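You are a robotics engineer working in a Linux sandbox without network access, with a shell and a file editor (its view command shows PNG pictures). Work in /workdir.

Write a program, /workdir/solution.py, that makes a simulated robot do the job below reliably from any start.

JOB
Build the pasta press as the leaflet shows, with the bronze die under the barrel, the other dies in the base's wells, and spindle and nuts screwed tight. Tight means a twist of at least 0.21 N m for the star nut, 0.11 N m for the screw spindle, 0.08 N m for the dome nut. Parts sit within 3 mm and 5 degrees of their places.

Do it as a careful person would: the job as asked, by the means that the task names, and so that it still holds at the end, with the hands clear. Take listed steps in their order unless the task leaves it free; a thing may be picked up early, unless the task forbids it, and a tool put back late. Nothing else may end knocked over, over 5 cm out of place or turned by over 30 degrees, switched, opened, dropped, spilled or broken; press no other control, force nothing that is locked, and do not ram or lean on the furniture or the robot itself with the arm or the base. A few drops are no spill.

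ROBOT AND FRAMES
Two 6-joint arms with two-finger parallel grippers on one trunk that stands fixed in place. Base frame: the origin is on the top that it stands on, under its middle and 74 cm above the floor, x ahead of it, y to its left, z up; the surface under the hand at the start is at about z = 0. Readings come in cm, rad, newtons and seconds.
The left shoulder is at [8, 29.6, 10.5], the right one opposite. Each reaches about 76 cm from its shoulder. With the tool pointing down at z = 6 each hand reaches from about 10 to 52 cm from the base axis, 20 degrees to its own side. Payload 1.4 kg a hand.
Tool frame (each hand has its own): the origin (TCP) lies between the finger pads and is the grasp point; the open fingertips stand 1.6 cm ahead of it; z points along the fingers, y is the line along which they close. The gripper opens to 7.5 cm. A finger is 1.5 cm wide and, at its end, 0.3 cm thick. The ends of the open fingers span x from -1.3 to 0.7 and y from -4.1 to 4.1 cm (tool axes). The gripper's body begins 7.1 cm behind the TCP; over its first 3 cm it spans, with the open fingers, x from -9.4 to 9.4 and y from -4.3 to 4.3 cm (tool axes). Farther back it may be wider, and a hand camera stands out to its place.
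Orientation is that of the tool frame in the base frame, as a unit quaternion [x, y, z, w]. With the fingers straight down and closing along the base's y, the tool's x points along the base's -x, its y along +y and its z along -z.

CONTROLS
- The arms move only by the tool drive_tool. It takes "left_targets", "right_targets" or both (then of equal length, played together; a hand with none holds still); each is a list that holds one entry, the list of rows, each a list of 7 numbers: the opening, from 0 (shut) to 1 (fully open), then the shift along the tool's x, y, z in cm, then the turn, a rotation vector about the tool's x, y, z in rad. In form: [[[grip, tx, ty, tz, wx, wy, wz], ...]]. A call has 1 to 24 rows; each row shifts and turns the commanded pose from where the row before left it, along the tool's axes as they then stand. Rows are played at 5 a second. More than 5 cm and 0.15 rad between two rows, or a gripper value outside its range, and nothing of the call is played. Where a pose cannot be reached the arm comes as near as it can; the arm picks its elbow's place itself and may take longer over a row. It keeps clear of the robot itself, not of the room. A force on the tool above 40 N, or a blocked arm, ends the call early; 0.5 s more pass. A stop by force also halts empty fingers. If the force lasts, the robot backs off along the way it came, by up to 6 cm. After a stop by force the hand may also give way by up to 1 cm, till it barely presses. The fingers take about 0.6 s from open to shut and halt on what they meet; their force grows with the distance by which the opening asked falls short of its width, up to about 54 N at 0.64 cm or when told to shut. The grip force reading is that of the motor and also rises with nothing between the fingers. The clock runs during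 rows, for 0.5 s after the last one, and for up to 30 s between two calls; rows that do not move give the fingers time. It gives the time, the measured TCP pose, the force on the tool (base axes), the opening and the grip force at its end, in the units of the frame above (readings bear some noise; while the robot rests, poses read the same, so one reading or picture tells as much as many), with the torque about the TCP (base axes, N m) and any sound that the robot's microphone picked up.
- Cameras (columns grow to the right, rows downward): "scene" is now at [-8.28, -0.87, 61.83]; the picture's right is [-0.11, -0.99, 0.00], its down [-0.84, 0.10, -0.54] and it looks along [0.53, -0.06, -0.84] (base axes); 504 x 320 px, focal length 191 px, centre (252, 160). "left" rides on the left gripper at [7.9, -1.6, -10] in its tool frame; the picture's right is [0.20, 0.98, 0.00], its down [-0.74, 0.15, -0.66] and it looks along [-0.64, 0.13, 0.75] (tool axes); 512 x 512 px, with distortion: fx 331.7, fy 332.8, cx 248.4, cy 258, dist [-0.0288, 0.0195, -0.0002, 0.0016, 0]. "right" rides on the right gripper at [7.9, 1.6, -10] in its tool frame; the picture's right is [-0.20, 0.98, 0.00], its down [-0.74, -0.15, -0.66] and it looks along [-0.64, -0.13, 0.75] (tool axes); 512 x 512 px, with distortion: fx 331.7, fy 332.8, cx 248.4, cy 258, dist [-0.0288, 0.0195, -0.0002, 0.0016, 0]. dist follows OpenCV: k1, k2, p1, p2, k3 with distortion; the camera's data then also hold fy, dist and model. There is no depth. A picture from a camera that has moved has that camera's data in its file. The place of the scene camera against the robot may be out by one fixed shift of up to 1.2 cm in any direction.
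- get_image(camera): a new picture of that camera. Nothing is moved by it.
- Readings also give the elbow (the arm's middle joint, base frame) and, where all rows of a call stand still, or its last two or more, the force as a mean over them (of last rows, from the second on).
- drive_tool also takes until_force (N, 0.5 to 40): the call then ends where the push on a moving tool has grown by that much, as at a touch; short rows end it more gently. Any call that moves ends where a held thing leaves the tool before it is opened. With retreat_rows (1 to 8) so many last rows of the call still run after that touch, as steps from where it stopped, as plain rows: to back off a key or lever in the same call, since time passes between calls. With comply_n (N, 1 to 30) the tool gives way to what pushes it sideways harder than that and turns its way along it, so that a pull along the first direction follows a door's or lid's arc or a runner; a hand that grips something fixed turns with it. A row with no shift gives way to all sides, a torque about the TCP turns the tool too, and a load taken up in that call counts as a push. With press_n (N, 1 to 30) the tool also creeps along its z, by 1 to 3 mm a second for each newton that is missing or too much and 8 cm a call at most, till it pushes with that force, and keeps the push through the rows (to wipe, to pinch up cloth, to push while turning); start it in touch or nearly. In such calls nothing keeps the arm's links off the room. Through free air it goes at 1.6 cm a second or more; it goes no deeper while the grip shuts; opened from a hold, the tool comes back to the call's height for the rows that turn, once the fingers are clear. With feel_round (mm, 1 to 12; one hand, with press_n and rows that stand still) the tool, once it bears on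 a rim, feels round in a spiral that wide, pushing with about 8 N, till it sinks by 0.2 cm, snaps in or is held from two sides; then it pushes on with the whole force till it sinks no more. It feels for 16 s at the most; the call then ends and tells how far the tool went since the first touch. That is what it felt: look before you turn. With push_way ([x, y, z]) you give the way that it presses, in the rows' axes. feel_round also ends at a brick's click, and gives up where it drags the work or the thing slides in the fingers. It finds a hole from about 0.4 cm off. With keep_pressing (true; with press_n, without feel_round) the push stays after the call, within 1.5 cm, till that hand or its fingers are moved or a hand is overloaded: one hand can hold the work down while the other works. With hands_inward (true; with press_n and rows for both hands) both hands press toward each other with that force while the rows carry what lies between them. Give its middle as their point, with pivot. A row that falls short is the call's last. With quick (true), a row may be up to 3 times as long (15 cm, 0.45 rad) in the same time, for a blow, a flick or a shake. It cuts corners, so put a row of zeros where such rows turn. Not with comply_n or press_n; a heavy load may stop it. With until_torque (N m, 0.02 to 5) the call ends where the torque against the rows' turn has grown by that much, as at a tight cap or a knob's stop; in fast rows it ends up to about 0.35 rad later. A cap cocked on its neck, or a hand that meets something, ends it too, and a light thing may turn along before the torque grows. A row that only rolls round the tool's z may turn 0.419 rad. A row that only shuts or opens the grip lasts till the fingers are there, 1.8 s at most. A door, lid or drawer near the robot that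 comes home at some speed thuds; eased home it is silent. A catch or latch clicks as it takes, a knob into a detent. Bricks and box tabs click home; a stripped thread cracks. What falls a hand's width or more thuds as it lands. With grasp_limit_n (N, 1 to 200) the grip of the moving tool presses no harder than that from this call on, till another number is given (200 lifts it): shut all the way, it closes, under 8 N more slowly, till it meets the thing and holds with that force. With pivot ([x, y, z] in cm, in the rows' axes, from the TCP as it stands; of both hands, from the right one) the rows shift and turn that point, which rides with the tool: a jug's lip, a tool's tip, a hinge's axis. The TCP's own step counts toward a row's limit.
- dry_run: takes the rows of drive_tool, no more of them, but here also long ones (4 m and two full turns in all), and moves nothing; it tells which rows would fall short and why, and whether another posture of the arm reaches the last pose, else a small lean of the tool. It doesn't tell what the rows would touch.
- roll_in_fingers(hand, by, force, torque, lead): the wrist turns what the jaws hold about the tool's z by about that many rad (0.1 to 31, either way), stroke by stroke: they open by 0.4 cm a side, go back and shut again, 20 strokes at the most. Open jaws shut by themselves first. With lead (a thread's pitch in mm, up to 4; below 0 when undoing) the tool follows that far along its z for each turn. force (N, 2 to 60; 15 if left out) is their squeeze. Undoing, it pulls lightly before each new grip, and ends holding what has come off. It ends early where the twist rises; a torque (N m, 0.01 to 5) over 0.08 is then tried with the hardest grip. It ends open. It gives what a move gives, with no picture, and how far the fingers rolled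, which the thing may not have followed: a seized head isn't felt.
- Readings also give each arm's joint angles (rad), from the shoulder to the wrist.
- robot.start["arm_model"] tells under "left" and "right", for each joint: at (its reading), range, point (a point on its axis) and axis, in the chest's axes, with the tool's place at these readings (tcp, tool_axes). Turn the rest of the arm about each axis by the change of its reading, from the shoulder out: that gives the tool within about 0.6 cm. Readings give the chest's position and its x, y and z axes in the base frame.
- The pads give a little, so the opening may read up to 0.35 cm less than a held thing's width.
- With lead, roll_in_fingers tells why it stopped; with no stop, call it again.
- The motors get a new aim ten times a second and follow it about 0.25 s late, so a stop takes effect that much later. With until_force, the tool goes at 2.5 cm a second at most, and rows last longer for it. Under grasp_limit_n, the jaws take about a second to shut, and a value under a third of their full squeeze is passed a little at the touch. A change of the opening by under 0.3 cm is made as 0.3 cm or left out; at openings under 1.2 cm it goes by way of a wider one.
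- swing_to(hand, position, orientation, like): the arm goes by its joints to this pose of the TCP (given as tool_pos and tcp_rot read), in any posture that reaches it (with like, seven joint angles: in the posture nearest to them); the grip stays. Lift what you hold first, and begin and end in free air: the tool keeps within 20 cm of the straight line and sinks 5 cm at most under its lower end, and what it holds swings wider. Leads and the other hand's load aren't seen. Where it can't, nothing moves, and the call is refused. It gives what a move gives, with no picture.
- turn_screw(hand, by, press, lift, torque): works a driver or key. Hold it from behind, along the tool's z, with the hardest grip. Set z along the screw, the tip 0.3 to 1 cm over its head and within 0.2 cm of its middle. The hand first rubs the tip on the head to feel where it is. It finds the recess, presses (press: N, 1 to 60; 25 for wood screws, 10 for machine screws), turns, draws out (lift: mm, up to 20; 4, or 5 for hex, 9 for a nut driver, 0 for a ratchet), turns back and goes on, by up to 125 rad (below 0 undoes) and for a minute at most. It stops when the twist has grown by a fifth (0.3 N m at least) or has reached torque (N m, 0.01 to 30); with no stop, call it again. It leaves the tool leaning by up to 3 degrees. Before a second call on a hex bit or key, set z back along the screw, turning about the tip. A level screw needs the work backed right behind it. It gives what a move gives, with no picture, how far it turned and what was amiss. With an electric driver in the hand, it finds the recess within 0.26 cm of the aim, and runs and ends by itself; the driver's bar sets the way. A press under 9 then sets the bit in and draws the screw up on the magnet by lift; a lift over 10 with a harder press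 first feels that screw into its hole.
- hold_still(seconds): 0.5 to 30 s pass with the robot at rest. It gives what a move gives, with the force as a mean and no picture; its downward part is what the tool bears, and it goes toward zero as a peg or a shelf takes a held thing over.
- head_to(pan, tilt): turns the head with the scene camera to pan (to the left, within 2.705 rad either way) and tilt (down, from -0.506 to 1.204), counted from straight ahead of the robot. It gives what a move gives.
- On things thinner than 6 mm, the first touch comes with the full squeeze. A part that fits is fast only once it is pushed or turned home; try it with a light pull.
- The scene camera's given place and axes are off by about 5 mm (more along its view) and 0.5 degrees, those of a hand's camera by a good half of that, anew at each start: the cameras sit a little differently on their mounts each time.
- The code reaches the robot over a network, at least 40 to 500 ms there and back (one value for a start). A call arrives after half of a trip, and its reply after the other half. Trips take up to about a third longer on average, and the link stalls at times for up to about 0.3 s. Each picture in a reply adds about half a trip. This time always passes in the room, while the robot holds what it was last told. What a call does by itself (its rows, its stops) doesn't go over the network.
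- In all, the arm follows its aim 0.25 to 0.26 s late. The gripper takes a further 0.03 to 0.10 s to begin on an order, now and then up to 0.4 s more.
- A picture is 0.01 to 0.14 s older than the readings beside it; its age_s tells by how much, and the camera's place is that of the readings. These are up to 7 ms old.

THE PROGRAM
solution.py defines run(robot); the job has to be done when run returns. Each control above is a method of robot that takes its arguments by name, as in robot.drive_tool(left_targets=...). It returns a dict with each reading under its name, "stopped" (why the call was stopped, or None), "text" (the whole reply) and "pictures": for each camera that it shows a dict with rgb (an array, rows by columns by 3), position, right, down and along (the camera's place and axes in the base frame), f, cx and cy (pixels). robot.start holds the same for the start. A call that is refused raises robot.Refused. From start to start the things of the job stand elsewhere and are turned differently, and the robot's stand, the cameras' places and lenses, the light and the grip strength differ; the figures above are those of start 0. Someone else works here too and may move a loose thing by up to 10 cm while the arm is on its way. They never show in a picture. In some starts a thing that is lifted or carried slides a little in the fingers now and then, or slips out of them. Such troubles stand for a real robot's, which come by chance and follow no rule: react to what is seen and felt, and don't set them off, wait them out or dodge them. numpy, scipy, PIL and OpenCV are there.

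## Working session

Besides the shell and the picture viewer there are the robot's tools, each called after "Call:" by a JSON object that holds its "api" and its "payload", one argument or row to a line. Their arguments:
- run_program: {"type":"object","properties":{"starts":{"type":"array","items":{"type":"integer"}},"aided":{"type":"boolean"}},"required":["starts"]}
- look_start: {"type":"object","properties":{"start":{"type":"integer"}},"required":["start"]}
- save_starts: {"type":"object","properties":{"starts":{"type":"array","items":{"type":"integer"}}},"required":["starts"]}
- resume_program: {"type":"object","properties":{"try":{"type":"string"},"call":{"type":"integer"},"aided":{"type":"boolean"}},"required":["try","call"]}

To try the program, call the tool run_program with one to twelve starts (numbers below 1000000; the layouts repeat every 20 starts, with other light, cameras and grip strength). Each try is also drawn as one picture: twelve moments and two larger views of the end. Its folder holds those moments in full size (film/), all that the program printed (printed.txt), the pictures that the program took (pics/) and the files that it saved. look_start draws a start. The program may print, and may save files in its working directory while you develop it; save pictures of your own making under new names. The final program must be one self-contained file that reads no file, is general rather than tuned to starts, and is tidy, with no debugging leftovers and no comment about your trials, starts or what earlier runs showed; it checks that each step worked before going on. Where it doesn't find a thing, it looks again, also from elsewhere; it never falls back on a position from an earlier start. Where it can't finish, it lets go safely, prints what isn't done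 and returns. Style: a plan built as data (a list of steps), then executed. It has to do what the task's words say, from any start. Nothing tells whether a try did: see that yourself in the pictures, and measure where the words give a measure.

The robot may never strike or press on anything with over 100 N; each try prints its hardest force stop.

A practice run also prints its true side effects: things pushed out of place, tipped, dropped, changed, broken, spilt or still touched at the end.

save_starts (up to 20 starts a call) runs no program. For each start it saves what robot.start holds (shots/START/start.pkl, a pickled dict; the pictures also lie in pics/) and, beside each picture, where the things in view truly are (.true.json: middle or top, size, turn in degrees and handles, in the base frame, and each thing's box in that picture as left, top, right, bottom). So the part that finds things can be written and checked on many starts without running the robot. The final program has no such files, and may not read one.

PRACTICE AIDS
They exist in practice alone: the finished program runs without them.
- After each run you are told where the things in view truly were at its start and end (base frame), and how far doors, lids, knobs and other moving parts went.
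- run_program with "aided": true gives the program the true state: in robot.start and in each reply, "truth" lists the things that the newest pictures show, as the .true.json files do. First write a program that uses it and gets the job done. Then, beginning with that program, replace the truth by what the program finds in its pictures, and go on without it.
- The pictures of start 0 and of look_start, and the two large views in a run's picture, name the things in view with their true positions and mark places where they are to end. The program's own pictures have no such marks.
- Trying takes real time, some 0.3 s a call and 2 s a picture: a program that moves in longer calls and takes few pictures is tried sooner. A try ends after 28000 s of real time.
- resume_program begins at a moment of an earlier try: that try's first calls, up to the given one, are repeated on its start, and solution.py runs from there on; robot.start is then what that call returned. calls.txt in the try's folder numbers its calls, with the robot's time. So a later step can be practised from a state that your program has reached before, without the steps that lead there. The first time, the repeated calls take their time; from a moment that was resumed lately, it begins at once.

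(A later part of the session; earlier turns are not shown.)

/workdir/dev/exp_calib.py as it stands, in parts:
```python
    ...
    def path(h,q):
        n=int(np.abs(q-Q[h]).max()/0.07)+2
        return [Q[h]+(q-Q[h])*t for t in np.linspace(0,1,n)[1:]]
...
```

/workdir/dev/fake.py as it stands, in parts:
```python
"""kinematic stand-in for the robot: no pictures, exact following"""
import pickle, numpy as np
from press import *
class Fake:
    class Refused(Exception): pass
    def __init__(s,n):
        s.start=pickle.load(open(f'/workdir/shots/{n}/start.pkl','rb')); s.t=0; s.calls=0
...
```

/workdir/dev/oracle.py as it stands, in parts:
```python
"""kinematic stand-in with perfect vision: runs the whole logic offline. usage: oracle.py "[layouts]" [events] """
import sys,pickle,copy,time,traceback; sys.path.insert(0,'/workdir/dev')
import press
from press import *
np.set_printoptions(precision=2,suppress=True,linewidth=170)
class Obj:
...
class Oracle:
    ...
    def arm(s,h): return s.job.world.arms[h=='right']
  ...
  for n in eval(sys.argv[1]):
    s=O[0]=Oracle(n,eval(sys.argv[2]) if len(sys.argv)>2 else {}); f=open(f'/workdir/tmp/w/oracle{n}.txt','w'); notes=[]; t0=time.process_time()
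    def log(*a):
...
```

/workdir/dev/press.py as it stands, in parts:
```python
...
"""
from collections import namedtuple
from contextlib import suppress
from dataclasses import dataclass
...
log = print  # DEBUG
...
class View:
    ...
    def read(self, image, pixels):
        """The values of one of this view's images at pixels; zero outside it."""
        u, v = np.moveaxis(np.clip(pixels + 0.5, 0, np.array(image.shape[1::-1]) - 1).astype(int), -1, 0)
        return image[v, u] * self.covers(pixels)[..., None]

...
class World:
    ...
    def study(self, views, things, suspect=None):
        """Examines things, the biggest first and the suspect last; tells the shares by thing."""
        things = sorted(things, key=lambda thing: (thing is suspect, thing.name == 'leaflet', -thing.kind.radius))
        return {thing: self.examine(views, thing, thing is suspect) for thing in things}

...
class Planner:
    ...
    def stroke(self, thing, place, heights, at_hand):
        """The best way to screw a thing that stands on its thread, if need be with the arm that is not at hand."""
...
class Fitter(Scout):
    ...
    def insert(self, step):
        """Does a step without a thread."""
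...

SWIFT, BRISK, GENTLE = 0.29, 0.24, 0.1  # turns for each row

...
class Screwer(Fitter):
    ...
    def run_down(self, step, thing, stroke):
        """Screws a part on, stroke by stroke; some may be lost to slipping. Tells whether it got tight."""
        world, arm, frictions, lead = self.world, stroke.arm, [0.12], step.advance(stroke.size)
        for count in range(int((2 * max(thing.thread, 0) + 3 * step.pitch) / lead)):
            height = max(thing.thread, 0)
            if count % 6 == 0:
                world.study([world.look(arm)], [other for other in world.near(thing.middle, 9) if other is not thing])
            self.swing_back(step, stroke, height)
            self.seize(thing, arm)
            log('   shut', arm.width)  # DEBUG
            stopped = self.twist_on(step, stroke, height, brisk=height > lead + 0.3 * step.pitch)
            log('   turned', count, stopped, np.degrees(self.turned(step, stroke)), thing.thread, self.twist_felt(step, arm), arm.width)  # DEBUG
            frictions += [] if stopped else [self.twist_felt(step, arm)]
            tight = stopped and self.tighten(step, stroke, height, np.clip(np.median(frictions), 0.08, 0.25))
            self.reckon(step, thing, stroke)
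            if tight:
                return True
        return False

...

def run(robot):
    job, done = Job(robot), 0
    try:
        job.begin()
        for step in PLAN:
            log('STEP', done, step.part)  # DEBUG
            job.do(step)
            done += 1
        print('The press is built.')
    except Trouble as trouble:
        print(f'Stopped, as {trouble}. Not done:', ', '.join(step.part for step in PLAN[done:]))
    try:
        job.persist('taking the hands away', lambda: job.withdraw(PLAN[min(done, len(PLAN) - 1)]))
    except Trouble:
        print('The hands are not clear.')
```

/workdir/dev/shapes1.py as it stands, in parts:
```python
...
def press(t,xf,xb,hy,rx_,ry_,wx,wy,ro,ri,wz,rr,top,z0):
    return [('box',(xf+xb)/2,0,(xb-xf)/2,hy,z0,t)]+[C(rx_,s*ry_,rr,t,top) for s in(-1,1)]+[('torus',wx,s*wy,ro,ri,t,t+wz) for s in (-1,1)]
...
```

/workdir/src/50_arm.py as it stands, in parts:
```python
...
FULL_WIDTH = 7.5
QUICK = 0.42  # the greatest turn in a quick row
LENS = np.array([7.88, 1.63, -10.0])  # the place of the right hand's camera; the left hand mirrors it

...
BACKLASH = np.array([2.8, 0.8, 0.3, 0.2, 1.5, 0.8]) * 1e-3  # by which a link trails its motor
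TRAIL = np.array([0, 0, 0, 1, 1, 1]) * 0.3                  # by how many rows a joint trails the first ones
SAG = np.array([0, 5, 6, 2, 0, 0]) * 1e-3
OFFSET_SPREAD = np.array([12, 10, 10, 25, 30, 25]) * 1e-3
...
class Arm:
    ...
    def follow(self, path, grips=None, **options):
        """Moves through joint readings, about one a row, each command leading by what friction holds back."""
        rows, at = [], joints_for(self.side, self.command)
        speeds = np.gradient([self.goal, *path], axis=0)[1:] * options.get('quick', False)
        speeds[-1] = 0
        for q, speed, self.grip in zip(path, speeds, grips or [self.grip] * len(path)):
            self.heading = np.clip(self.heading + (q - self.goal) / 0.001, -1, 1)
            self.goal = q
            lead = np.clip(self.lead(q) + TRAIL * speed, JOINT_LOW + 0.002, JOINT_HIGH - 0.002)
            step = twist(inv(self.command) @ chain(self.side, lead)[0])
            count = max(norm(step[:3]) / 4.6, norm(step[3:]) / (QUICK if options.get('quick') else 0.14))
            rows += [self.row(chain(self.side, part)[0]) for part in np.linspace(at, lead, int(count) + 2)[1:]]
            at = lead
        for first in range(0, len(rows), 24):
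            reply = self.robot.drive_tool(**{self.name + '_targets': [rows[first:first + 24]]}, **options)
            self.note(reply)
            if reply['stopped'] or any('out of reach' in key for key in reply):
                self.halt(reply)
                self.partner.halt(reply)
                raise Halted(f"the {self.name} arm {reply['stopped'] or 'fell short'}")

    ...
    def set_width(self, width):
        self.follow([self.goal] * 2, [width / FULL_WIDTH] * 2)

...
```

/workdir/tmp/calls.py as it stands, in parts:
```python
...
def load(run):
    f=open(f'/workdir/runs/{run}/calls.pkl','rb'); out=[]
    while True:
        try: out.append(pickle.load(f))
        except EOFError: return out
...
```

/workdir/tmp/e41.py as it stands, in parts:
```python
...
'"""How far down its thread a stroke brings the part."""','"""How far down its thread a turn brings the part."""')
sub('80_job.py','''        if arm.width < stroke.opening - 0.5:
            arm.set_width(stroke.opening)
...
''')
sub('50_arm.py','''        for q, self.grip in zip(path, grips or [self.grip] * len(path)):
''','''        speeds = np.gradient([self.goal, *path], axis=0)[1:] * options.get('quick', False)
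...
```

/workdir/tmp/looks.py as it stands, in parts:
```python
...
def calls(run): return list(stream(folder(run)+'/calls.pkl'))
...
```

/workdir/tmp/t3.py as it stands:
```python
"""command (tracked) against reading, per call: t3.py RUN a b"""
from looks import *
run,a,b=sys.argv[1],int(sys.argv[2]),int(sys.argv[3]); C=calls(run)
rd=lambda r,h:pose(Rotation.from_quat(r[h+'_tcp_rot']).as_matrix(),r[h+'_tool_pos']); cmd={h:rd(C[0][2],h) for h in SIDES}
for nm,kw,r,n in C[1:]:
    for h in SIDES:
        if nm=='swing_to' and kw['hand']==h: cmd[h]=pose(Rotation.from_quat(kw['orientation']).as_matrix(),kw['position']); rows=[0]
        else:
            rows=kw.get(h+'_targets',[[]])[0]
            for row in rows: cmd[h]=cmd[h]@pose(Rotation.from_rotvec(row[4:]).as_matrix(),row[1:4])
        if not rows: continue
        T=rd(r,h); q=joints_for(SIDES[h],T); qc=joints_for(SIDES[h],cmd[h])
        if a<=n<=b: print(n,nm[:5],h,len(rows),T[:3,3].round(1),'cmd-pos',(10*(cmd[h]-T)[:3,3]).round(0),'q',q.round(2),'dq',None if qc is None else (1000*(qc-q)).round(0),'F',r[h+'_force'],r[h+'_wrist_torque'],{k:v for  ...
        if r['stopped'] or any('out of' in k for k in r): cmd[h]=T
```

```bash
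cd /workdir; grep -v "option\|sight" runs/034_start300/log.txt | tail -12 | cut -c1-200; cd tmp; python3 t3.py 034_start300 56 82 | cut -c1-200
```

```text
  45  135.4 wiggled 0.20
  47  135.4    look right left base 0.92 d0.1; die plate 0.97 d0.1; leaflet 1.00 d0.4; star nut 0.92 d0.3
  47  135.4 seen [0.9 0.3 1.9 mm -0.5 0.1 0.3 deg]
  48  137.8 down [1.1 0.2 -0.0 mm -0.3 -0.2 0.1 deg]
  52  142.4    look right left base 0.86 d1.3; die plate 0.97 d1.6; leaflet 1.00 d1.9; star nut 0.80 d0.8
  52  142.4 started [0.04 0.64 0.  ]
  54  154.2    travel left [0.9 0.4 -0.9 mm -0.1 0.4 0.1 deg] False
  56  165.3    travel right [0.7 0.4 -1.3 mm -0.5 0.1 0.3 deg] True
  62  171.1    look right base 0.88 d1.7; leaflet 1.00 d1.9
  72  192.4    look right base 0.64 d1.4; leaflet 1.00 d1.4
  79  207.1    slack base 0.48 188 0.76 204 True
  79  207.1    look right base 0.76 d21.3; leaflet 1.00 d1.6
56 drive right 23 [ 38.7 -21.5  22.1] cmd-pos [-2.  2.  1.] q [-0.16  0.07  1.61  1.3   0.4  -1.41] dq [ 11. -32.  27. -49.  17.  40.] F [4.0, -3.3, 2.9] [0.04, -0.01, 0.01] {}  []
57 swing right 1 [ 38.6 -21.3  22.3] cmd-pos [-1.  0. -2.] q [-0.15  0.05  1.63  1.26  0.4  -1.37] dq [ 6. -8.  8. -9. 17.  5.] F [3.5, -4.3, 2.8] [0.06, 0.01, 0.02] {}  []
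61 drive right 2 [ 38.7 -21.3  22.2] cmd-pos [-1.  1. -1.] q [-0.15  0.05  1.64  1.26  0.41 -1.37] dq [ 5. -7.  5. -3. 13.  2.] F [3.0, -3.0, 2.3] [0.11, 0.02, 0.0] {}  []
63 drive right 6 [ 38.7 -21.   22.4] cmd-pos [-1. -0. -3.] q [-0.15  0.06  1.62  1.29  0.4  -1.4 ] dq [  4. -19.  26. -34.  16.  26.] F [3.6, -4.0, 2.5] [0.04, -0.01, 0.05] {}  []
64 drive right 1 [ 38.9 -21.1  22.3] cmd-pos [-3. -0. -4.] q [-0.15  0.05  1.64  1.24  0.4  -1.36] dq [ 3. -8. 17. -2. 14. -6.] F [4.8, -3.8, 3.8] [0.02, 0.07, 0.01] {}  []
65 drive right 9 [ 38.3 -20.4  23.4] cmd-pos [ 1.  3. -1.] q [ 0.71 -0.2   1.93  0.7   2.71  0.77] dq [  8.  27. -23.  40.  23.  75.] F [-1.3, -4.0, -0.8] [-0.03, 0.28, 0.1] {'until_torque': 0.36}  []
66 drive right 12 [ 38.6 -21.2  22.1] cmd-pos [ 1. -2. -3.] q [-0.15  0.06  1.63  1.27  0.4  -1.38] dq [ -1. -12.  19. -30.  15.  22.] F [3.4, -2.6, 1.8] [0.03, 0.02, 0.03] {}  []
67 drive right 1 [ 38.8 -21.4  22.1] cmd-pos [-0. -1. -3.] q [-0.16  0.06  1.64  1.25  0.41 -1.36] dq [  1.  -8.  16. -17.  10.   0.] F [3.6, -3.6, 3.7] [0.02, 0.05, -0.02] {}  []
68 drive right 9 [ 38.3 -20.4  23.2] cmd-pos [3. 1. 0.] q [ 0.71 -0.19  1.92  0.73  2.71  0.8 ] dq [  2.  22. -15.  12.  26.  45.] F [-1.8, -5.0, -0.9] [0.34, 0.38, 0.05] {'until_torque': 0.36}  []
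69 drive right 12 [ 38.6 -21.3  21.9] cmd-pos [ 2. -2. -2.] q [-0.15  0.06  1.64  1.27  0.4  -1.39] dq [ -0. -12.  14. -37.  17.  31.] F [3.5, -3.5, 3.6] [0.04, 0.01, 0.0] {}  []
70 drive right 1 [ 38.9 -21.3  21.8] cmd-pos [ 0. -1. -1.] q [-0.15  0.06  1.64  1.25  0.4  -1.37] dq [  1.  -9.   5. -14.  15.  13.] F [2.9, -1.5, 1.8] [0.0, 0.04, 0.02] {}  []
71 drive right 9 [ 38.4 -20.5  22.9] cmd-pos [3. 3. 4.] q [ 0.71 -0.19  1.94  0.69  2.71  0.78] dq [  8.  29. -37.  40.  32.  77.] F [-2.5, -3.5, -1.7] [0.01, 0.11, 0.12] {'until_torque': 0.36}  []
73 drive right 12 [ 38.9 -21.3  22. ] cmd-pos [ 0. -2. -2.] q [-0.15  0.06  1.63  1.26  0.4  -1.37] dq [ -1. -14.  16. -26.  20.  20.] F [2.9, -3.7, 2.8] [0.06, -0.01, 0.0] {}  []
74 drive right 1 [ 38.9 -21.3  21.9] cmd-pos [-0. -3. -2.] q [-0.15  0.06  1.64  1.25  0.4  -1.35] dq [ -1. -12.  10. -13.  22.  -2.] F [4.4, -3.2, 3.0] [0.05, 0.09, 0.07] {}  []
75 drive right 9 [ 38.4 -20.5  23.1] cmd-pos [2. 2. 3.] q [ 0.71 -0.19  1.94  0.69  2.72  0.79] dq [  6.  24. -32.  40.  21.  58.] F [-0.6, -4.9, -1.4] [0.18, 0.15, 0.11] {'until_torque': 0.36}  []
76 drive right 12 [ 38.8 -21.3  21.8] cmd-pos [ 0. -2. -2.] q [-0.15  0.07  1.63  1.27  0.4  -1.39] dq [ -1. -17.  17. -33.  19.  27.] F [3.8, -4.0, 3.0] [0.12, 0.01, 0.06] {}  []
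77 drive right 1 [ 38.9 -21.3  21.7] cmd-pos [-0. -2. -0.] q [-0.15  0.07  1.64  1.25  0.4  -1.36] dq [ -1. -16.  11. -18.  17.   5.] F [3.5, -3.0, 2.7] [0.07, 0.01, 0.0] {}  []
78 drive right 9 [ 38.4 -20.5  22.9] cmd-pos [2. 2. 5.] q [ 0.71 -0.18  1.93  0.71  2.72  0.81] dq [  5.  14. -26.  23.  20.  40.] F [-2.4, -4.4, -1.8] [0.21, 0.1, 0.11] {'until_torque': 0.36}  []
80 drive right 11 [ 39.  -21.5  21.9] cmd-pos [1. 1. 1.] q [-0.11 -0.3   2.06  0.5   0.61 -0.61] dq [ 12.  -9.   5. -20.  24.  17.] F [3.1, -2.8, 2.8] [0.0, 0.04, 0.06] {}  []
81 drive right 1 [ 39.  -21.4  21.9] cmd-pos [2. 1. 2.] q [-0.11 -0.3   2.06  0.49  0.61 -0.6 ] dq [12. -6. -2. -7. 25. -0.] F [1.0, -3.5, 2.9] [0.09, 0.03, 0.07] {}  []
```

```bash
cd /workdir; cat > tmp/e42.py <<'E'
import sys; sys.path.insert(0,'/workdir/tmp'); from ed import *
sub('50_arm.py',"TRAIL = np.array([0, 0, 0, 1, 1, 1]) * 0.3                  # by how many rows a joint trails the first ones\n",
"TRAIL = np.array([0, 0, 0, 1, 1, 1]) * 0.42                 # by how many rows the wrist is later than the arm\n",
"QUICK = 0.42  # the greatest turn in a quick row\n","","(QUICK if options","(0.43 if options",
'''        """Moves through joint readings, about one a row, each command leading by what friction holds back."""''',
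'''        """Moves through joint readings, about one a row, each command leading by what friction and haste hold back."""''')
sub('80_job.py','SWIFT, BRISK, GENTLE = 0.29, 0.24, 0.1','SWIFT, BRISK, GENTLE = 0.32, 0.25, 0.1',
'''            if count % 6 == 0:
                world.study(''','''            if count % 6 == 0:
                arm.set_width(stroke.opening)
                world.study(''',"            log('   shut', arm.width)  # DEBUG\n","")
E
python3 tmp/e42.py; cat > build.py <<'E'
import glob,sys
src=''.join(open(f).read() for f in sorted(glob.glob('/workdir/src/*.py')))
open('/workdir/dev/press.py','w').write(src)
clean=''.join(l for l in src.splitlines(True) if '# DEBUG' not in l)
RECORDER='''

class Recorder:
    """Passes calls on to the robot and keeps a record of them, for as long as there is time."""

    def __init__(self, robot, seconds):
        self.robot, self.start, self.Refused = robot, robot.start, robot.Refused
        self.file, self.end = open('record.pkl', 'wb'), time.time() + seconds
        self.write('start', {}, robot.start)

    def write(self, name, arguments, reply):
        pickle.dump((name, arguments, zlib.compress(pickle.dumps(reply), 1), time.time()), self.file)
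        self.file.flush()

    def __getattr__(self, name):
        def call(**arguments):
            if time.time() > self.end:
                raise TimeoutError
            try:
                reply = getattr(self.robot, name)(**arguments)
            except self.Refused as refusal:
                self.write(name, arguments, str(refusal))
                raise
            self.write(name, arguments, reply)
            return reply
        return call


def run(robot):
    try:
        build(Recorder(robot, %s))
    except TimeoutError:
        print('Stopped, as the time is up.')
'''
if len(sys.argv)>1 and sys.argv[1]=='final': open('/workdir/solution.py','w').write(clean)
elif len(sys.argv)>1 and sys.argv[1]=='record':
    open('/workdir/solution.py','w').write(clean.replace('\ndef run(robot):','\ndef build(robot):').replace('\nfrom collections','\nimport pickle\nimport time\nimport zlib\nfrom collections',1)+RECORDER%sys.argv[2])
elif len(sys.argv)>1: open('/workdir/solution.py','w').write(f"import sys\nsys.path.insert(0,'/workdir/dev')\nfrom {sys.argv[1]} import run\n")
E
cat > dev/replay.py <<'E'
"""replay.py RUN: feeds a try's record to the debug build; writes log.txt, calls.pkl, looks.pkl, st/ into the try's folder"""
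import sys,os,glob,pickle,zlib
sys.path.insert(0,'/workdir/dev'); os.chdir(sorted(glob.glob(f'/workdir/runs/{sys.argv[1]}*'))[0])
if os.path.exists('looks.pkl'): os.remove('looks.pkl')
import full,rig
class Replay:
    class Refused(Exception): pass
    def __init__(s):
        s.f=open('record.pkl','rb'); _,_,r,s.t0=pickle.load(s.f); s.start=pickle.loads(zlib.decompress(r)); s.now=s.t0; s.n=0; s.off=False
    def __getattr__(s,name):
        def call(**k):
            try: nm,kw,r,s.now=pickle.load(s.f)
            except EOFError: raise full.Enough
            s.n+=1
            if (nm,kw)!=(name,k) and not s.off: s.off=True; print('DIVERGED at',s.n,nm,name)
            if nm!=name: raise full.Enough
            r=pickle.loads(zlib.decompress(r))
            if isinstance(r,str): raise s.Refused(r)
            return r
        return call
robot=Replay()
class Clock:
    time=staticmethod(lambda:robot.now); process_time=staticmethod(rig.time.process_time)
rig.time=full.time=Clock
full.run(robot)
E
python3 build.py record 10500; head -20 solution.py; df -h /workdir | tail -1; (python3 dev/oracle.py "[0,4,6,9,11]" > tmp/o1.txt &) ; python3 dev/oracle.py "[8,17,2,12,19]"; sleep 8; cat tmp/o1.txt
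```

```text
"""Builds the pasta press of the leaflet with two arms and their cameras.

Every part is a model of simple solids whose edges are fitted to the pictures.
One Kalman filter holds the places of the parts and the errors of arms and
cameras. PLAN lists the leaflet's steps; Job carries them out and checks each.
Lengths are in cm and angles in rad, save where a name or text says degrees.
"""
import pickle
import time
import zlib
from collections import namedtuple
from contextlib import suppress
from dataclasses import dataclass
from functools import cached_property
from itertools import islice, permutations

import cv2
import numpy as np
from scipy.sparse.csgraph import dijkstra
from scipy.spatial import ConvexHull
/dev/vda        252G  4.7G   77G   6% /
8 sim 1733 (gripped 194) calls 863 pics 212 cpu 80 ['s', 's', 's', '0: no watcher', '3: staged 0.3', '4: no watcher', '5:  4.9', '10: staged 2.2', 'l108', 'l108', 'l108', 'l102'] {} [np.float64(0.36), np.float64(0.47), np.float64(0.37), np.float64(0.35)]
17 sim 1718 (gripped 189) calls 862 pics 219 cpu 69 ['4: staged 0.1', '5:  4.9', 'r126', '14: staged 1.0', 'l108', 'l114', '17: staged 5.3', 'l108'] {} [np.float64(0.36), np.float64(0.36), np.float64(0.35), np.float64(0.52)]
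2 sim 1747 (gripped 188) calls 873 pics 219 cpu 75 ['4: staged 0.1', '5:  5.1', '10: staged 2.0', 'l108', '14: staged 1.9', 'l114', 'l114', 'l108'] {} [np.float64(0.38), np.float64(0.37), np.float64(0.36), np.float64(0.52)]
12 sim 1670 (gripped 188) calls 836 pics 212 cpu 82 ['s', 's', 's', 's', '0: no watcher', '3: staged 0.5', '5:  5.0', 'l108', 'l114', 'l114', 'l108'] {} [np.float64(0.35), np.float64(0.35), np.float64(0.36), np.float64(0.52)]
19 sim 1634 (gripped 191) calls 825 pics 210 cpu 59 ['3: staged 0.5', '5:  5.0', 'r120', 'l120', 'l114', 'l108'] {} [np.float64(0.35), np.float64(0.35), np.float64(0.36), np.float64(0.52)]
0 sim 1626 (gripped 189) calls 812 pics 205 cpu 60 ['5:  4.8', 'r120', 'r114', 'r114', 'r108'] {} [np.float64(0.35), np.float64(0.38), np.float64(0.35), np.float64(0.52)]
4 sim 1623 (gripped 188) calls 819 pics 207 cpu 66 ['5:  5.3', 'l108', 'l114', 'l114', 'l108'] {} [np.float64(0.37), np.float64(0.38), np.float64(0.36), np.float64(0.52)]
6 sim 1660 (gripped 188) calls 842 pics 217 cpu 64 ['s', 's', '5:  5.0', 'r120', '14: staged 4.9', 'l114', 'l120', '17: staged 0.1', 'l108'] {} [np.float64(0.38), np.float64(0.36), np.float64(0.35), np.float64(0.34)]
9 sim 1776 (gripped 193) calls 890 pics 209 cpu 88 ['s', '0: no watcher', '4: no watcher', '5:  4.9', '10: staged 0.6', 'l108', '14: staged 1.0', 'l96', 'l102', '16: no watcher', '17: staged 1.7', 'l96'] {} [np.float64(0.37), np.float64(0.37), np.float64(0.37), np.float64(0.33)]
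11 sim 1608 (gripped 191) calls 816 pics 206 cpu 57 ['5:  4.9', 'r108', 'r120', 'r108', 'r108'] {} [np.float64(0.36), np.float64(0.36), np.float64(0.35), np.float64(0.35)]
```

```bash
cd /workdir; cp -r src src_v35; python3 -c "import solution; print(solution.run)"
```

```text
<function run at 0x7faeabbe7060>
```

Call:
{"api": "run_program", "payload": {
  "starts": [412,406,411,402]
}}

```text
start 412: the program ran to its end; ended at 2088 s after 985 calls; force stops 0; side effects: none; picture: runs/035_start412/film.png
truly, at the start (base frame, cm): press base middle [27.3, 9.0, 10.8], turned -96.0 degrees; short pillar middle [50.0, 29.3, 3.6], turned -65.0 degrees; long pillar middle [47.7, 34.3, 5.6], turned -65.0 degrees; brass washer middle [42.1, 31.7, 1.8], turned -65.0 degrees; short pillar middle [54.6, 19.3, 3.6], turned -65.0 degrees; long pillar middle [52.3, 24.3, 5.6], turned -65.0 degrees; brass washer middle [44.4, 26.7, 1.8], turned -65.0 degrees; die plate middle [23.3, -11.1, 0.7], turned -81.0 degrees; crosshead bar middle [30.8, 34.3, 1.1], turned -88.0 degrees; bronze die middle [35.8, -5.3, 0.7], turned -101.0 degrees; white die middle [35.5, -13.6, 0.7], turned -99.0 degrees; steel die middle [38.4, 45.4, 0.7], turned -96.0 degrees; brass barrel middle [35.2, -22.2, 3.1], turned -117.0 degrees; nylon piston middle [21.8, -25.8, 2.5], turned -75.0 degrees; hand wheel middle [33.7, -33.0, 1.2], turned -90.0 degrees; star nut middle [21.5, 33.2, 1.0], turned -91.0 degrees
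truly, at the end (base frame, cm): press base middle [27.3, 8.9, 10.8], turned -96.0 degrees; short pillar middle [29.6, 2.4, 4.6], turned -97.0 degrees; long pillar middle [29.6, 2.4, 13.4], turned -85.0 degrees; short pillar middle [31.0, 14.7, 4.6], turned -114.0 degrees; long pillar middle [31.0, 14.8, 13.4], turned -49.0 degrees; die plate middle [30.4, 8.6, 8.0], turned -96.0 degrees; crosshead bar middle [30.3, 8.6, 19.2], turned -96.0 degrees; white die middle [23.3, 13.0, 2.5], turned -79.0 degrees; steel die middle [22.5, 5.8, 2.5], turned -153.0 degrees; brass barrel middle [30.2, 8.5, 11.8], turned -66.0 degrees; nylon piston middle [30.3, 8.4, 12.1], turned 0.0 degrees; hand wheel middle [30.2, 8.6, 24.5], turned -8.0 degrees; star nut middle [31.0, 14.8, 21.2], turned 163.0 degrees; star nut middle [29.6, 2.4, 21.2], turned -62.0 degrees; screw spindle middle [30.3, 8.6, 20.8], turned -47.0 degrees; dome nut middle [30.3, 8.6, 26.8], turned -40.0 degrees
fitting the white die: the white die does not seem to sit right
fitting the steel die: the steel die is not where it should be
fitting the piston: the left arm stopped in row 7 (left hand): the held thing left the tool; the commanded pose is now the measured one
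fitting the dome nut: the left arm fell short
The press is built.

start 406: the program ran to its end; ended at 1904 s after 910 calls; force stops 0; side effects: none; picture: runs/035_start406/film.png
truly, at the start (base frame, cm): press base middle [33.9, 10.4, 10.8], turned -82.0 degrees; short pillar middle [46.3, 36.8, 3.6], turned -88.0 degrees; long pillar middle [46.1, 42.3, 5.6], turned -88.0 degrees; brass washer middle [39.9, 42.1, 1.8], turned -88.0 degrees; short pillar middle [46.7, 25.8, 3.6], turned -88.0 degrees; long pillar middle [46.5, 31.3, 5.6], turned -88.0 degrees; brass washer middle [40.1, 36.6, 1.8], turned -88.0 degrees; die plate middle [15.2, -11.2, 0.7], turned -98.0 degrees; crosshead bar middle [26.8, 31.1, 1.1], turned -76.0 degrees; bronze die middle [39.9, -4.6, 0.7], turned -94.0 degrees; white die middle [40.2, -12.6, 0.7], turned -51.0 degrees; brass barrel middle [35.6, -22.6, 3.1], turned -95.0 degrees; nylon piston middle [25.4, -16.3, 2.5], turned -60.0 degrees; hand wheel middle [37.8, -34.1, 1.2], turned -114.0 degrees; star nut middle [11.2, 42.1, 1.0], turned -67.0 degrees; star nut middle [26.1, 53.9, 1.0], turned -58.0 degrees
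truly, at the end (base frame, cm): press base middle [33.9, 10.4, 10.8], turned -82.0 degrees; short pillar middle [37.6, 4.6, 4.6], turned -112.0 degrees; long pillar middle [37.6, 4.7, 13.4], turned -106.0 degrees; short pillar middle [36.1, 16.9, 4.6], turned 180.0 degrees; long pillar middle [36.0, 16.9, 13.4], turned -71.0 degrees; die plate middle [36.9, 10.8, 8.0], turned -82.0 degrees; crosshead bar middle [36.8, 10.8, 19.2], turned -83.0 degrees; white die middle [29.0, 13.3, 2.5], turned -49.0 degrees; steel die middle [29.9, 6.2, 2.5], turned -153.0 degrees; brass barrel middle [36.8, 10.7, 11.8], turned -20.0 degrees; nylon piston middle [36.8, 10.7, 12.1], turned 14.0 degrees; hand wheel middle [36.8, 10.8, 24.5], turned -45.0 degrees; star nut middle [36.0, 16.9, 21.2], turned -132.0 degrees; star nut middle [37.7, 4.6, 21.2], turned -147.0 degrees; screw spindle middle [36.8, 10.8, 20.8], turned -63.0 degrees; dome nut middle [36.8, 10.8, 26.8], turned 75.0 degrees
fitting the star nut: no hand can bring the star nut to its place
The press is built.

start 411: the program ran to its end; ended at 1837 s after 922 calls; force stops 0; side effects: none; picture: runs/035_start411/film.png
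truly, at the start (base frame, cm): press base middle [34.2, -14.4, 10.8], turned -42.0 degrees; short pillar middle [38.1, 11.5, 3.6], turned -36.0 degrees; long pillar middle [33.6, 14.7, 5.6], turned -36.0 degrees; brass washer middle [30.0, 9.7, 1.8], turned -36.0 degrees; short pillar middle [47.0, 5.1, 3.6], turned -36.0 degrees; long pillar middle [42.5, 8.3, 5.6], turned -36.0 degrees; brass washer middle [34.4, 6.5, 1.8], turned -36.0 degrees; die plate middle [43.1, -32.8, 0.7], turned -33.0 degrees; crosshead bar middle [13.0, -9.5, 1.1], turned -74.0 degrees; bronze die middle [50.4, -16.6, 0.7], turned -47.0 degrees; white die middle [53.4, -29.0, 0.7], turned -26.0 degrees; steel die middle [15.0, 23.6, 0.7], turned -43.0 degrees; brass barrel middle [62.2, -31.6, 3.1], turned -31.0 degrees; nylon piston middle [53.3, -45.5, 2.5], turned -44.0 degrees; hand wheel middle [69.0, -40.4, 1.2], turned -66.0 degrees; star nut middle [20.7, -1.6, 1.0], turned -81.0 degrees
truly, at the end (base frame, cm): press base middle [34.2, -14.4, 10.8], turned -42.0 degrees; long pillar middle [40.8, -16.3, 13.4], turned -52.0 degrees; short pillar middle [31.7, -8.0, 4.6], turned -93.0 degrees; long pillar middle [31.6, -8.0, 13.4], turned -52.0 degrees; brass washer middle [31.6, -8.0, 20.0], turned -52.0 degrees; die plate middle [36.2, -12.1, 8.0], turned -42.0 degrees; crosshead bar middle [36.2, -12.1, 19.2], turned -42.0 degrees; white die middle [28.6, -15.2, 2.5], turned 28.0 degrees; steel die middle [33.9, -20.1, 2.5], turned 170.0 degrees; brass barrel middle [36.2, -12.2, 11.8], turned 20.0 degrees; nylon piston middle [36.2, -12.3, 12.1], turned 21.0 degrees; hand wheel middle [36.2, -12.1, 24.5], turned -20.0 degrees; star nut middle [40.8, -16.3, 21.2],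 turned -52.0 degrees; star nut middle [31.6, -8.0, 21.2], turned -127.0 degrees; screw spindle middle [36.2, -12.1, 20.8], turned 41.0 degrees; dome nut middle [36.2, -12.1, 26.8], turned 68.0 degrees
fitting the barrel: the right arm stopped in row 8 (right hand): the held thing left the tool; the commanded pose is now the measured one
The press is built.

start 402: the program ran to its end; ended at 1993 s after 1006 calls; force stops 0; side effects: none; picture: runs/035_start402/film.png
truly, at the start (base frame, cm): press base middle [27.5, 7.8, 10.8], turned -92.0 degrees; short pillar middle [46.8, 28.8, 3.6], turned -93.0 degrees; long pillar middle [47.1, 34.3, 5.6], turned -93.0 degrees; brass washer middle [40.9, 34.6, 1.8], turned -93.0 degrees; short pillar middle [46.3, 17.9, 3.6], turned -93.0 degrees; long pillar middle [46.5, 23.3, 5.6], turned -93.0 degrees; brass washer middle [40.6, 29.1, 1.8], turned -93.0 degrees; die plate middle [18.3, -10.8, 0.7], turned -50.0 degrees; crosshead bar middle [14.8, 24.3, 1.1], turned -90.0 degrees; bronze die middle [37.8, -6.0, 0.7], turned -77.0 degrees; white die middle [36.4, -13.7, 0.7], turned -96.0 degrees; steel die middle [39.7, 42.4, 0.7], turned -66.0 degrees; brass barrel middle [36.9, -22.3, 3.1], turned -95.0 degrees; nylon piston middle [24.0, -24.0, 2.5], turned -105.0 degrees; hand wheel middle [34.6, -34.1, 1.2], turned -88.0 degrees; star nut middle [11.4, 42.4, 1.0], turned -117.0 degrees
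truly, at the end (base frame, cm): press base middle [27.5, 7.8, 10.8], turned -92.0 degrees; short pillar middle [30.3, 1.5, 4.6], turned -121.0 degrees; long pillar middle [30.3, 1.5, 13.4], turned -114.0 degrees; short pillar middle [30.6, 13.9, 4.6], turned -151.0 degrees; long pillar middle [30.7, 13.9, 13.4], turned -71.0 degrees; die plate middle [30.5, 7.6, 8.0], turned -92.0 degrees; crosshead bar middle [30.5, 7.7, 19.2], turned -92.0 degrees; white die middle [23.3, 11.5, 2.5], turned -80.0 degrees; steel die middle [23.0, 4.3, 2.5], turned -145.0 degrees; brass barrel middle [30.4, 7.7, 11.8], turned -29.0 degrees; nylon piston middle [30.3, 7.6, 12.1], turned -50.0 degrees; hand wheel middle [30.5, 7.8, 24.5], turned -26.0 degrees; star nut middle [30.7, 13.9, 21.2], turned 95.0 degrees; star nut middle [30.3, 1.5, 21.2], turned -160.0 degrees; screw spindle middle [30.5, 7.7, 20.7], turned -69.0 degrees; dome nut middle [30.5, 7.7, 26.8], turned 29.0 degrees
fitting the dome nut: the left arm fell short
The press is built.
```

```bash
cd /workdir; ls runs/035_start412; (python3 dev/replay.py 035_start412 > tmp/r1.txt 2>&1; python3 dev/replay.py 035_start411 > tmp/r3.txt 2>&1) & (python3 dev/replay.py 035_start406 > tmp/r2.txt 2>&1; python3 dev/replay.py 035_start402 > tmp/r4.txt 2>&1); wait; tail -n 8 tmp/r[1-4].txt
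```

```text
calls.txt
film
film.png
pics
printed.txt
record.pkl
solution.py
==> tmp/r1.txt <==
fitting the white die: the white die does not seem to sit right
fitting the steel die: the steel die is not where it should be
fitting the piston: the left arm stopped in row 7 (left hand): the held thing left the tool; the commanded pose is now the measured one
fitting the dome nut: the left arm fell short
The press is built.
real 6249 cpu 207

==> tmp/r2.txt <==
fitting the star nut: no hand can bring the star nut to its place
The press is built.
real 5667 cpu 205

==> tmp/r3.txt <==
fitting the barrel: the right arm stopped in row 8 (right hand): the held thing left the tool; the commanded pose is now the measured one
The press is built.
real 5446 cpu 177

==> tmp/r4.txt <==
fitting the dome nut: the left arm fell short
The press is built.
real 5832 cpu 204
```

```bash
cd /workdir; F='approach\|option\|sight'; for r in 412; do grep -n "STEP\|TROUBLE\|NOTE\|STOPPED" runs/035_start$r/log.txt | cut -c1-230; done; echo; awk '/STEP 0 /,/STEP 2 /' runs/035_start412/log.txt | grep -v "$F" | cut -c1-210
```

```text
158:  26   89.0 STEP 0 white die
187:  49  149.2 TROUBLE the white die does not seem to sit right
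230:  82  217.5 STEP 1 steel die
236:  84  223.6 TROUBLE the steel die is not where it should be
276: 116  287.6 STEP 2 short pillar
299: 146  347.2 STEP 3 short pillar
333: 193  453.0 STEP 4 die plate
361: 227  525.5 STEP 5 bronze die
383: 255  587.5 STEP 6 barrel
416: 296  667.5 STEP 7 piston
425: 309  698.9 STOPPED stopped in row 7 (left hand): the held thing left the tool; the commanded pose is now the measured one
426: 309  698.9 TROUBLE the left arm stopped in row 7 (left hand): the held thing left the tool; the commanded pose is now the measured one
471: 351  772.2 STEP 8 long pillar
497: 387  843.8 STEP 9 long pillar
520: 414  894.2 STEP 10 crosshead
543: 444  955.8 STEP 11 washer
564: 471 1005.3 STEP 12 washer
584: 495 1045.4 STEP 13 star nut
627: 585 1272.3 STOPPED stopped in row 12 (right hand): the torque grew by the amount asked; the commanded pose is now the measured one
635: 592 1279.9 STEP 14 star nut
680: 688 1488.7 STOPPED stopped in row 9 (left hand): the torque grew by the amount asked; the commanded pose is now the measured one
690: 697 1498.6 STEP 15 spindle
753: 805 1731.7 STOPPED stopped in row 13 (left hand): the torque grew by the amount asked; the commanded pose is now the measured one
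761: 811 1738.5 STEP 16 wheel
804: 847 1802.8 STEP 17 dome nut
853: 948 2028.4 STOPPED stopped in row 6 (left hand): the torque grew by the amount asked; the commanded pose is now the measured one
869: 963 2045.2 NOTE left hand out of reach, approached as far as the arm can row 5 (row 5: joint 4 at its end (1 is at the shoulder); short by 1.6 cm and 0.087 rad)
870: 963 2045.2 TROUBLE the left arm fell short
877: 977 2072.5 STOPPED stopped in row 2 (right hand): the torque grew by the amount asked; the commanded pose is now the measured one

  26   89.0 STEP 0 white die
  26   89.0 grasp right 1.44 20 False
  27   93.9    travel right [-0.5 -0.3 -0.1 mm 0.1 -0.2 0.1 deg] False
  28   93.9    look right die plate 0.93 d0.9; barrel 0.75 d0.8; bronze die 0.78 d0.8; leaflet 0.97 d0.9; white die 0.83 d0.7
  31   97.3    slack white die 0.72 176 0.72 176 False
  31   97.3    look right die plate 0.87 d0.9; barrel 0.78 d0.9; bronze die 0.74 d0.9; leaflet 0.92 d1.0; white die 0.72 d0.7
  33  101.8 gripped 4.60 off [-0.0 -0.0 0.5 mm 0.2 -0.0 -0.0 deg]
  36  112.7    travel right [0.7 -0.5 0.0 mm 0.0 0.4 0.0 deg] False
  36  112.7 no watcher
  37  112.7    slack white die 0.73 144 0.73 143 False
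  37  112.7    look right base 0.74 d2.4; white die 0.73 d0.9
  41  135.2    look right base 0.75 d0.3; white die 0.76 d0.3
  41  135.2 miss [0.3 1.7 0.5 mm 0.3 -0.2 -0.0 deg] sd [0.6 0.6 0.5 mm 0.3 0.3 0.9 deg]
  44  140.9    look right base 0.75 d0.1; white die 0.76 d0.2
  44  140.9 miss [-0.3 0.3 -0.0 mm 0.0 0.0 -0.0 deg] sd [0.5 0.5 0.4 mm 0.3 0.3 0.9 deg]
  45  142.8 in 0.05
  46  142.8    look right base 0.75 d0.2; white die 0.87 d0.4
  46  142.8 seen [-0.6 -0.9 0.5 mm -0.3 0.2 -0.1 deg]
  46  142.8 down [-0.6 -0.9 0.5 mm -0.3 0.2 -0.1 deg]
  49  149.2    slack white die 0.69 133 0.84 144 True
  49  149.2    look right base 0.73 d0.6; white die 0.84 d1.4
  49  149.2 check [0.04 0.08 0.09]
  49  149.2 forget white die
  49  149.2 TROUBLE the white die does not seem to sit right
  49  149.2 SAVED 0 real 277 cpu 42
  51  157.8    travel right [0.1 -2.7 -0.6 mm 1.0 0.1 0.1 deg] False
  52  157.8    look scene rack 0.85 d0.5; base 0.80 d0.5; die plate 0.84 d0.6; crosshead 0.85 d0.6; wheel 0.89 d0.7; barrel 0.92 d0.6; piston 0.86 d0.7; steel die 0.94 d0.7; bronze die 0.98 d0.6; star nut 0.76 
  52  157.8 search ['white die'] [23.51 13.04  2.5 ]
  54  170.6    travel left [-0.1 0.7 -0.1 mm -0.0 -0.2 0.1 deg] False
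  55  170.6    look left base 0.80 d1.3; die plate 0.95 d1.2
  55  170.6    slack white die 0.73 126 0.84 123 True
  55  170.6 grasp right 3.24 40 False
  57  179.0    travel left [-3.1 0.5 -0.4 mm -0.3 -0.9 -1.1 deg] False
  59  188.2    travel right [0.1 0.6 -0.2 mm 0.1 0.4 -0.0 deg] True
  61  189.1    look right base 0.72 d1.1; white die 0.91 d1.3
  64  191.8    look right base 0.65 d0.4; white die 0.80 d0.3
  67  198.8 gripped 4.64 off [0.4 0.2 0.6 mm 0.2 -0.3 0.0 deg]
  68  201.3    travel right [3.5 -0.2 0.8 mm 0.1 0.8 -0.3 deg] False
  69  206.6    travel left [-0.2 -0.1 -0.2 mm -0.0 0.2 -0.6 deg] True
  72  207.4    slack white die 0.74 199 0.74 199 False
  72  207.4    slack white die 0.74 199 0.73 202 False
  72  207.4    look right left base 0.75 d0.6; white die 0.90 d0.6
  75  210.9    slack white die 0.71 204 0.69 195 False
  75  210.9    slack white die 0.71 204 0.71 199 False
  75  210.9    look right left base 0.72 d0.1; white die 0.90 d0.3
  75  210.9 miss [-0.5 0.1 -0.0 mm -0.0 0.1 0.0 deg] sd [0.4 0.4 0.3 mm 0.2 0.2 0.9 deg]
  76  213.3 in 0.06
  78  213.3    look right left base 0.73 d0.2; white die 0.95 d0.1
  78  213.3 seen [-0.4 0.1 0.5 mm -0.6 0.4 0.1 deg]
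  78  213.3 down [-0.4 0.1 0.5 mm -0.6 0.4 0.1 deg]
  82  217.5    look right left base 0.81 d0.7; white die 0.94 d1.0
  82  217.5 check [ 0.04 -0.01  0.  ]
  82  217.5 SAVED 1 real 409 cpu 52
  82  217.5 STEP 1 steel die
  82  217.5 grasp left 1.53 30 False
  83  223.6    travel left [0.9 0.2 -0.3 mm 0.3 0.2 0.4 deg] False
  84  223.6    slack steel die 0.21 176 0.21 176 False
  84  223.6    look left rack 0.80 d2.0; steel die 0.21 d2.0
  84  223.6 forget steel die
  84  223.6 TROUBLE the steel die is not where it should be
  84  223.6 SAVED 1 real 420 cpu 53
  85  227.6    travel left [-0.0 0.5 -0.0 mm 0.1 0.3 -0.1 deg] False
  87  237.1    travel right [-0.9 -0.3 -0.8 mm 0.1 -0.1 -0.2 deg] False
  88  237.1    look scene rack 0.85 d0.4; base 0.84 d0.4; die plate 0.83 d0.5; crosshead 0.85 d0.4; wheel 0.89 d0.5; barrel 0.92 d0.5; piston 0.87 d0.5; white die 0.95 d0.5; bronze die 0.98 d0.4; star nut 0.75 
  88  237.1 found steel die 0.95 [35.08 49.65] 0.86
  88  237.1 grasp left 2.03 20 False
  89  241.8    travel left [0.5 -0.4 -0.7 mm 0.1 -0.0 0.1 deg] False
  90  241.8    look left star nut 0.88 d0.9; steel die 0.78 d1.2
  93  245.1    look left star nut 0.84 d0.6; steel die 0.81 d0.5
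  95  249.6 gripped 4.64 off [-1.4 0.2 -0.4 mm 0.0 -0.3 0.0 deg]
  98  263.1    travel left [2.9 1.6 1.0 mm -0.6 0.7 0.1 deg] False
  99  268.8    travel right [-1.0 1.0 -0.4 mm -0.2 0.1 0.1 deg] False
 101  268.8    look left right base 0.85 d0.3; white die 0.94 d0.3; steel die 0.86 d0.7
 106  277.1    look left right base 0.86 d0.1; white die 0.95 d0.1; steel die 0.84 d0.1
 106  277.1 miss [-0.8 1.2 -1.4 mm 0.4 0.0 -0.0 deg] sd [0.3 0.3 0.3 mm 0.3 0.2 0.9 deg]
 109  280.6    look left right base 0.85 d0.1; white die 0.95 d0.1; steel die 0.83 d0.0
 109  280.6 miss [-0.3 0.3 0.8 mm -0.2 -0.0 -0.1 deg] sd [0.3 0.3 0.2 mm 0.2 0.2 0.9 deg]
 110  283.2 in -0.07
 112  283.2    look left right base 0.85 d0.2; white die 0.95 d0.2; steel die 0.96 d0.2
 112  283.2 seen [-0.1 0.2 -0.4 mm 0.3 0.3 0.4 deg]
 112  283.2 down [-0.1 0.2 -0.4 mm 0.3 0.3 0.4 deg]
 116  287.6    look left right base 0.88 d0.2; white die 0.94 d0.2; leaflet 1.00 d0.1; steel die 0.92 d0.3
 116  287.6 check [ 0.01 -0.01  0.  ]
 116  287.6 SAVED 2 real 556 cpu 60
 116  287.6 STEP 2 short pillar
```

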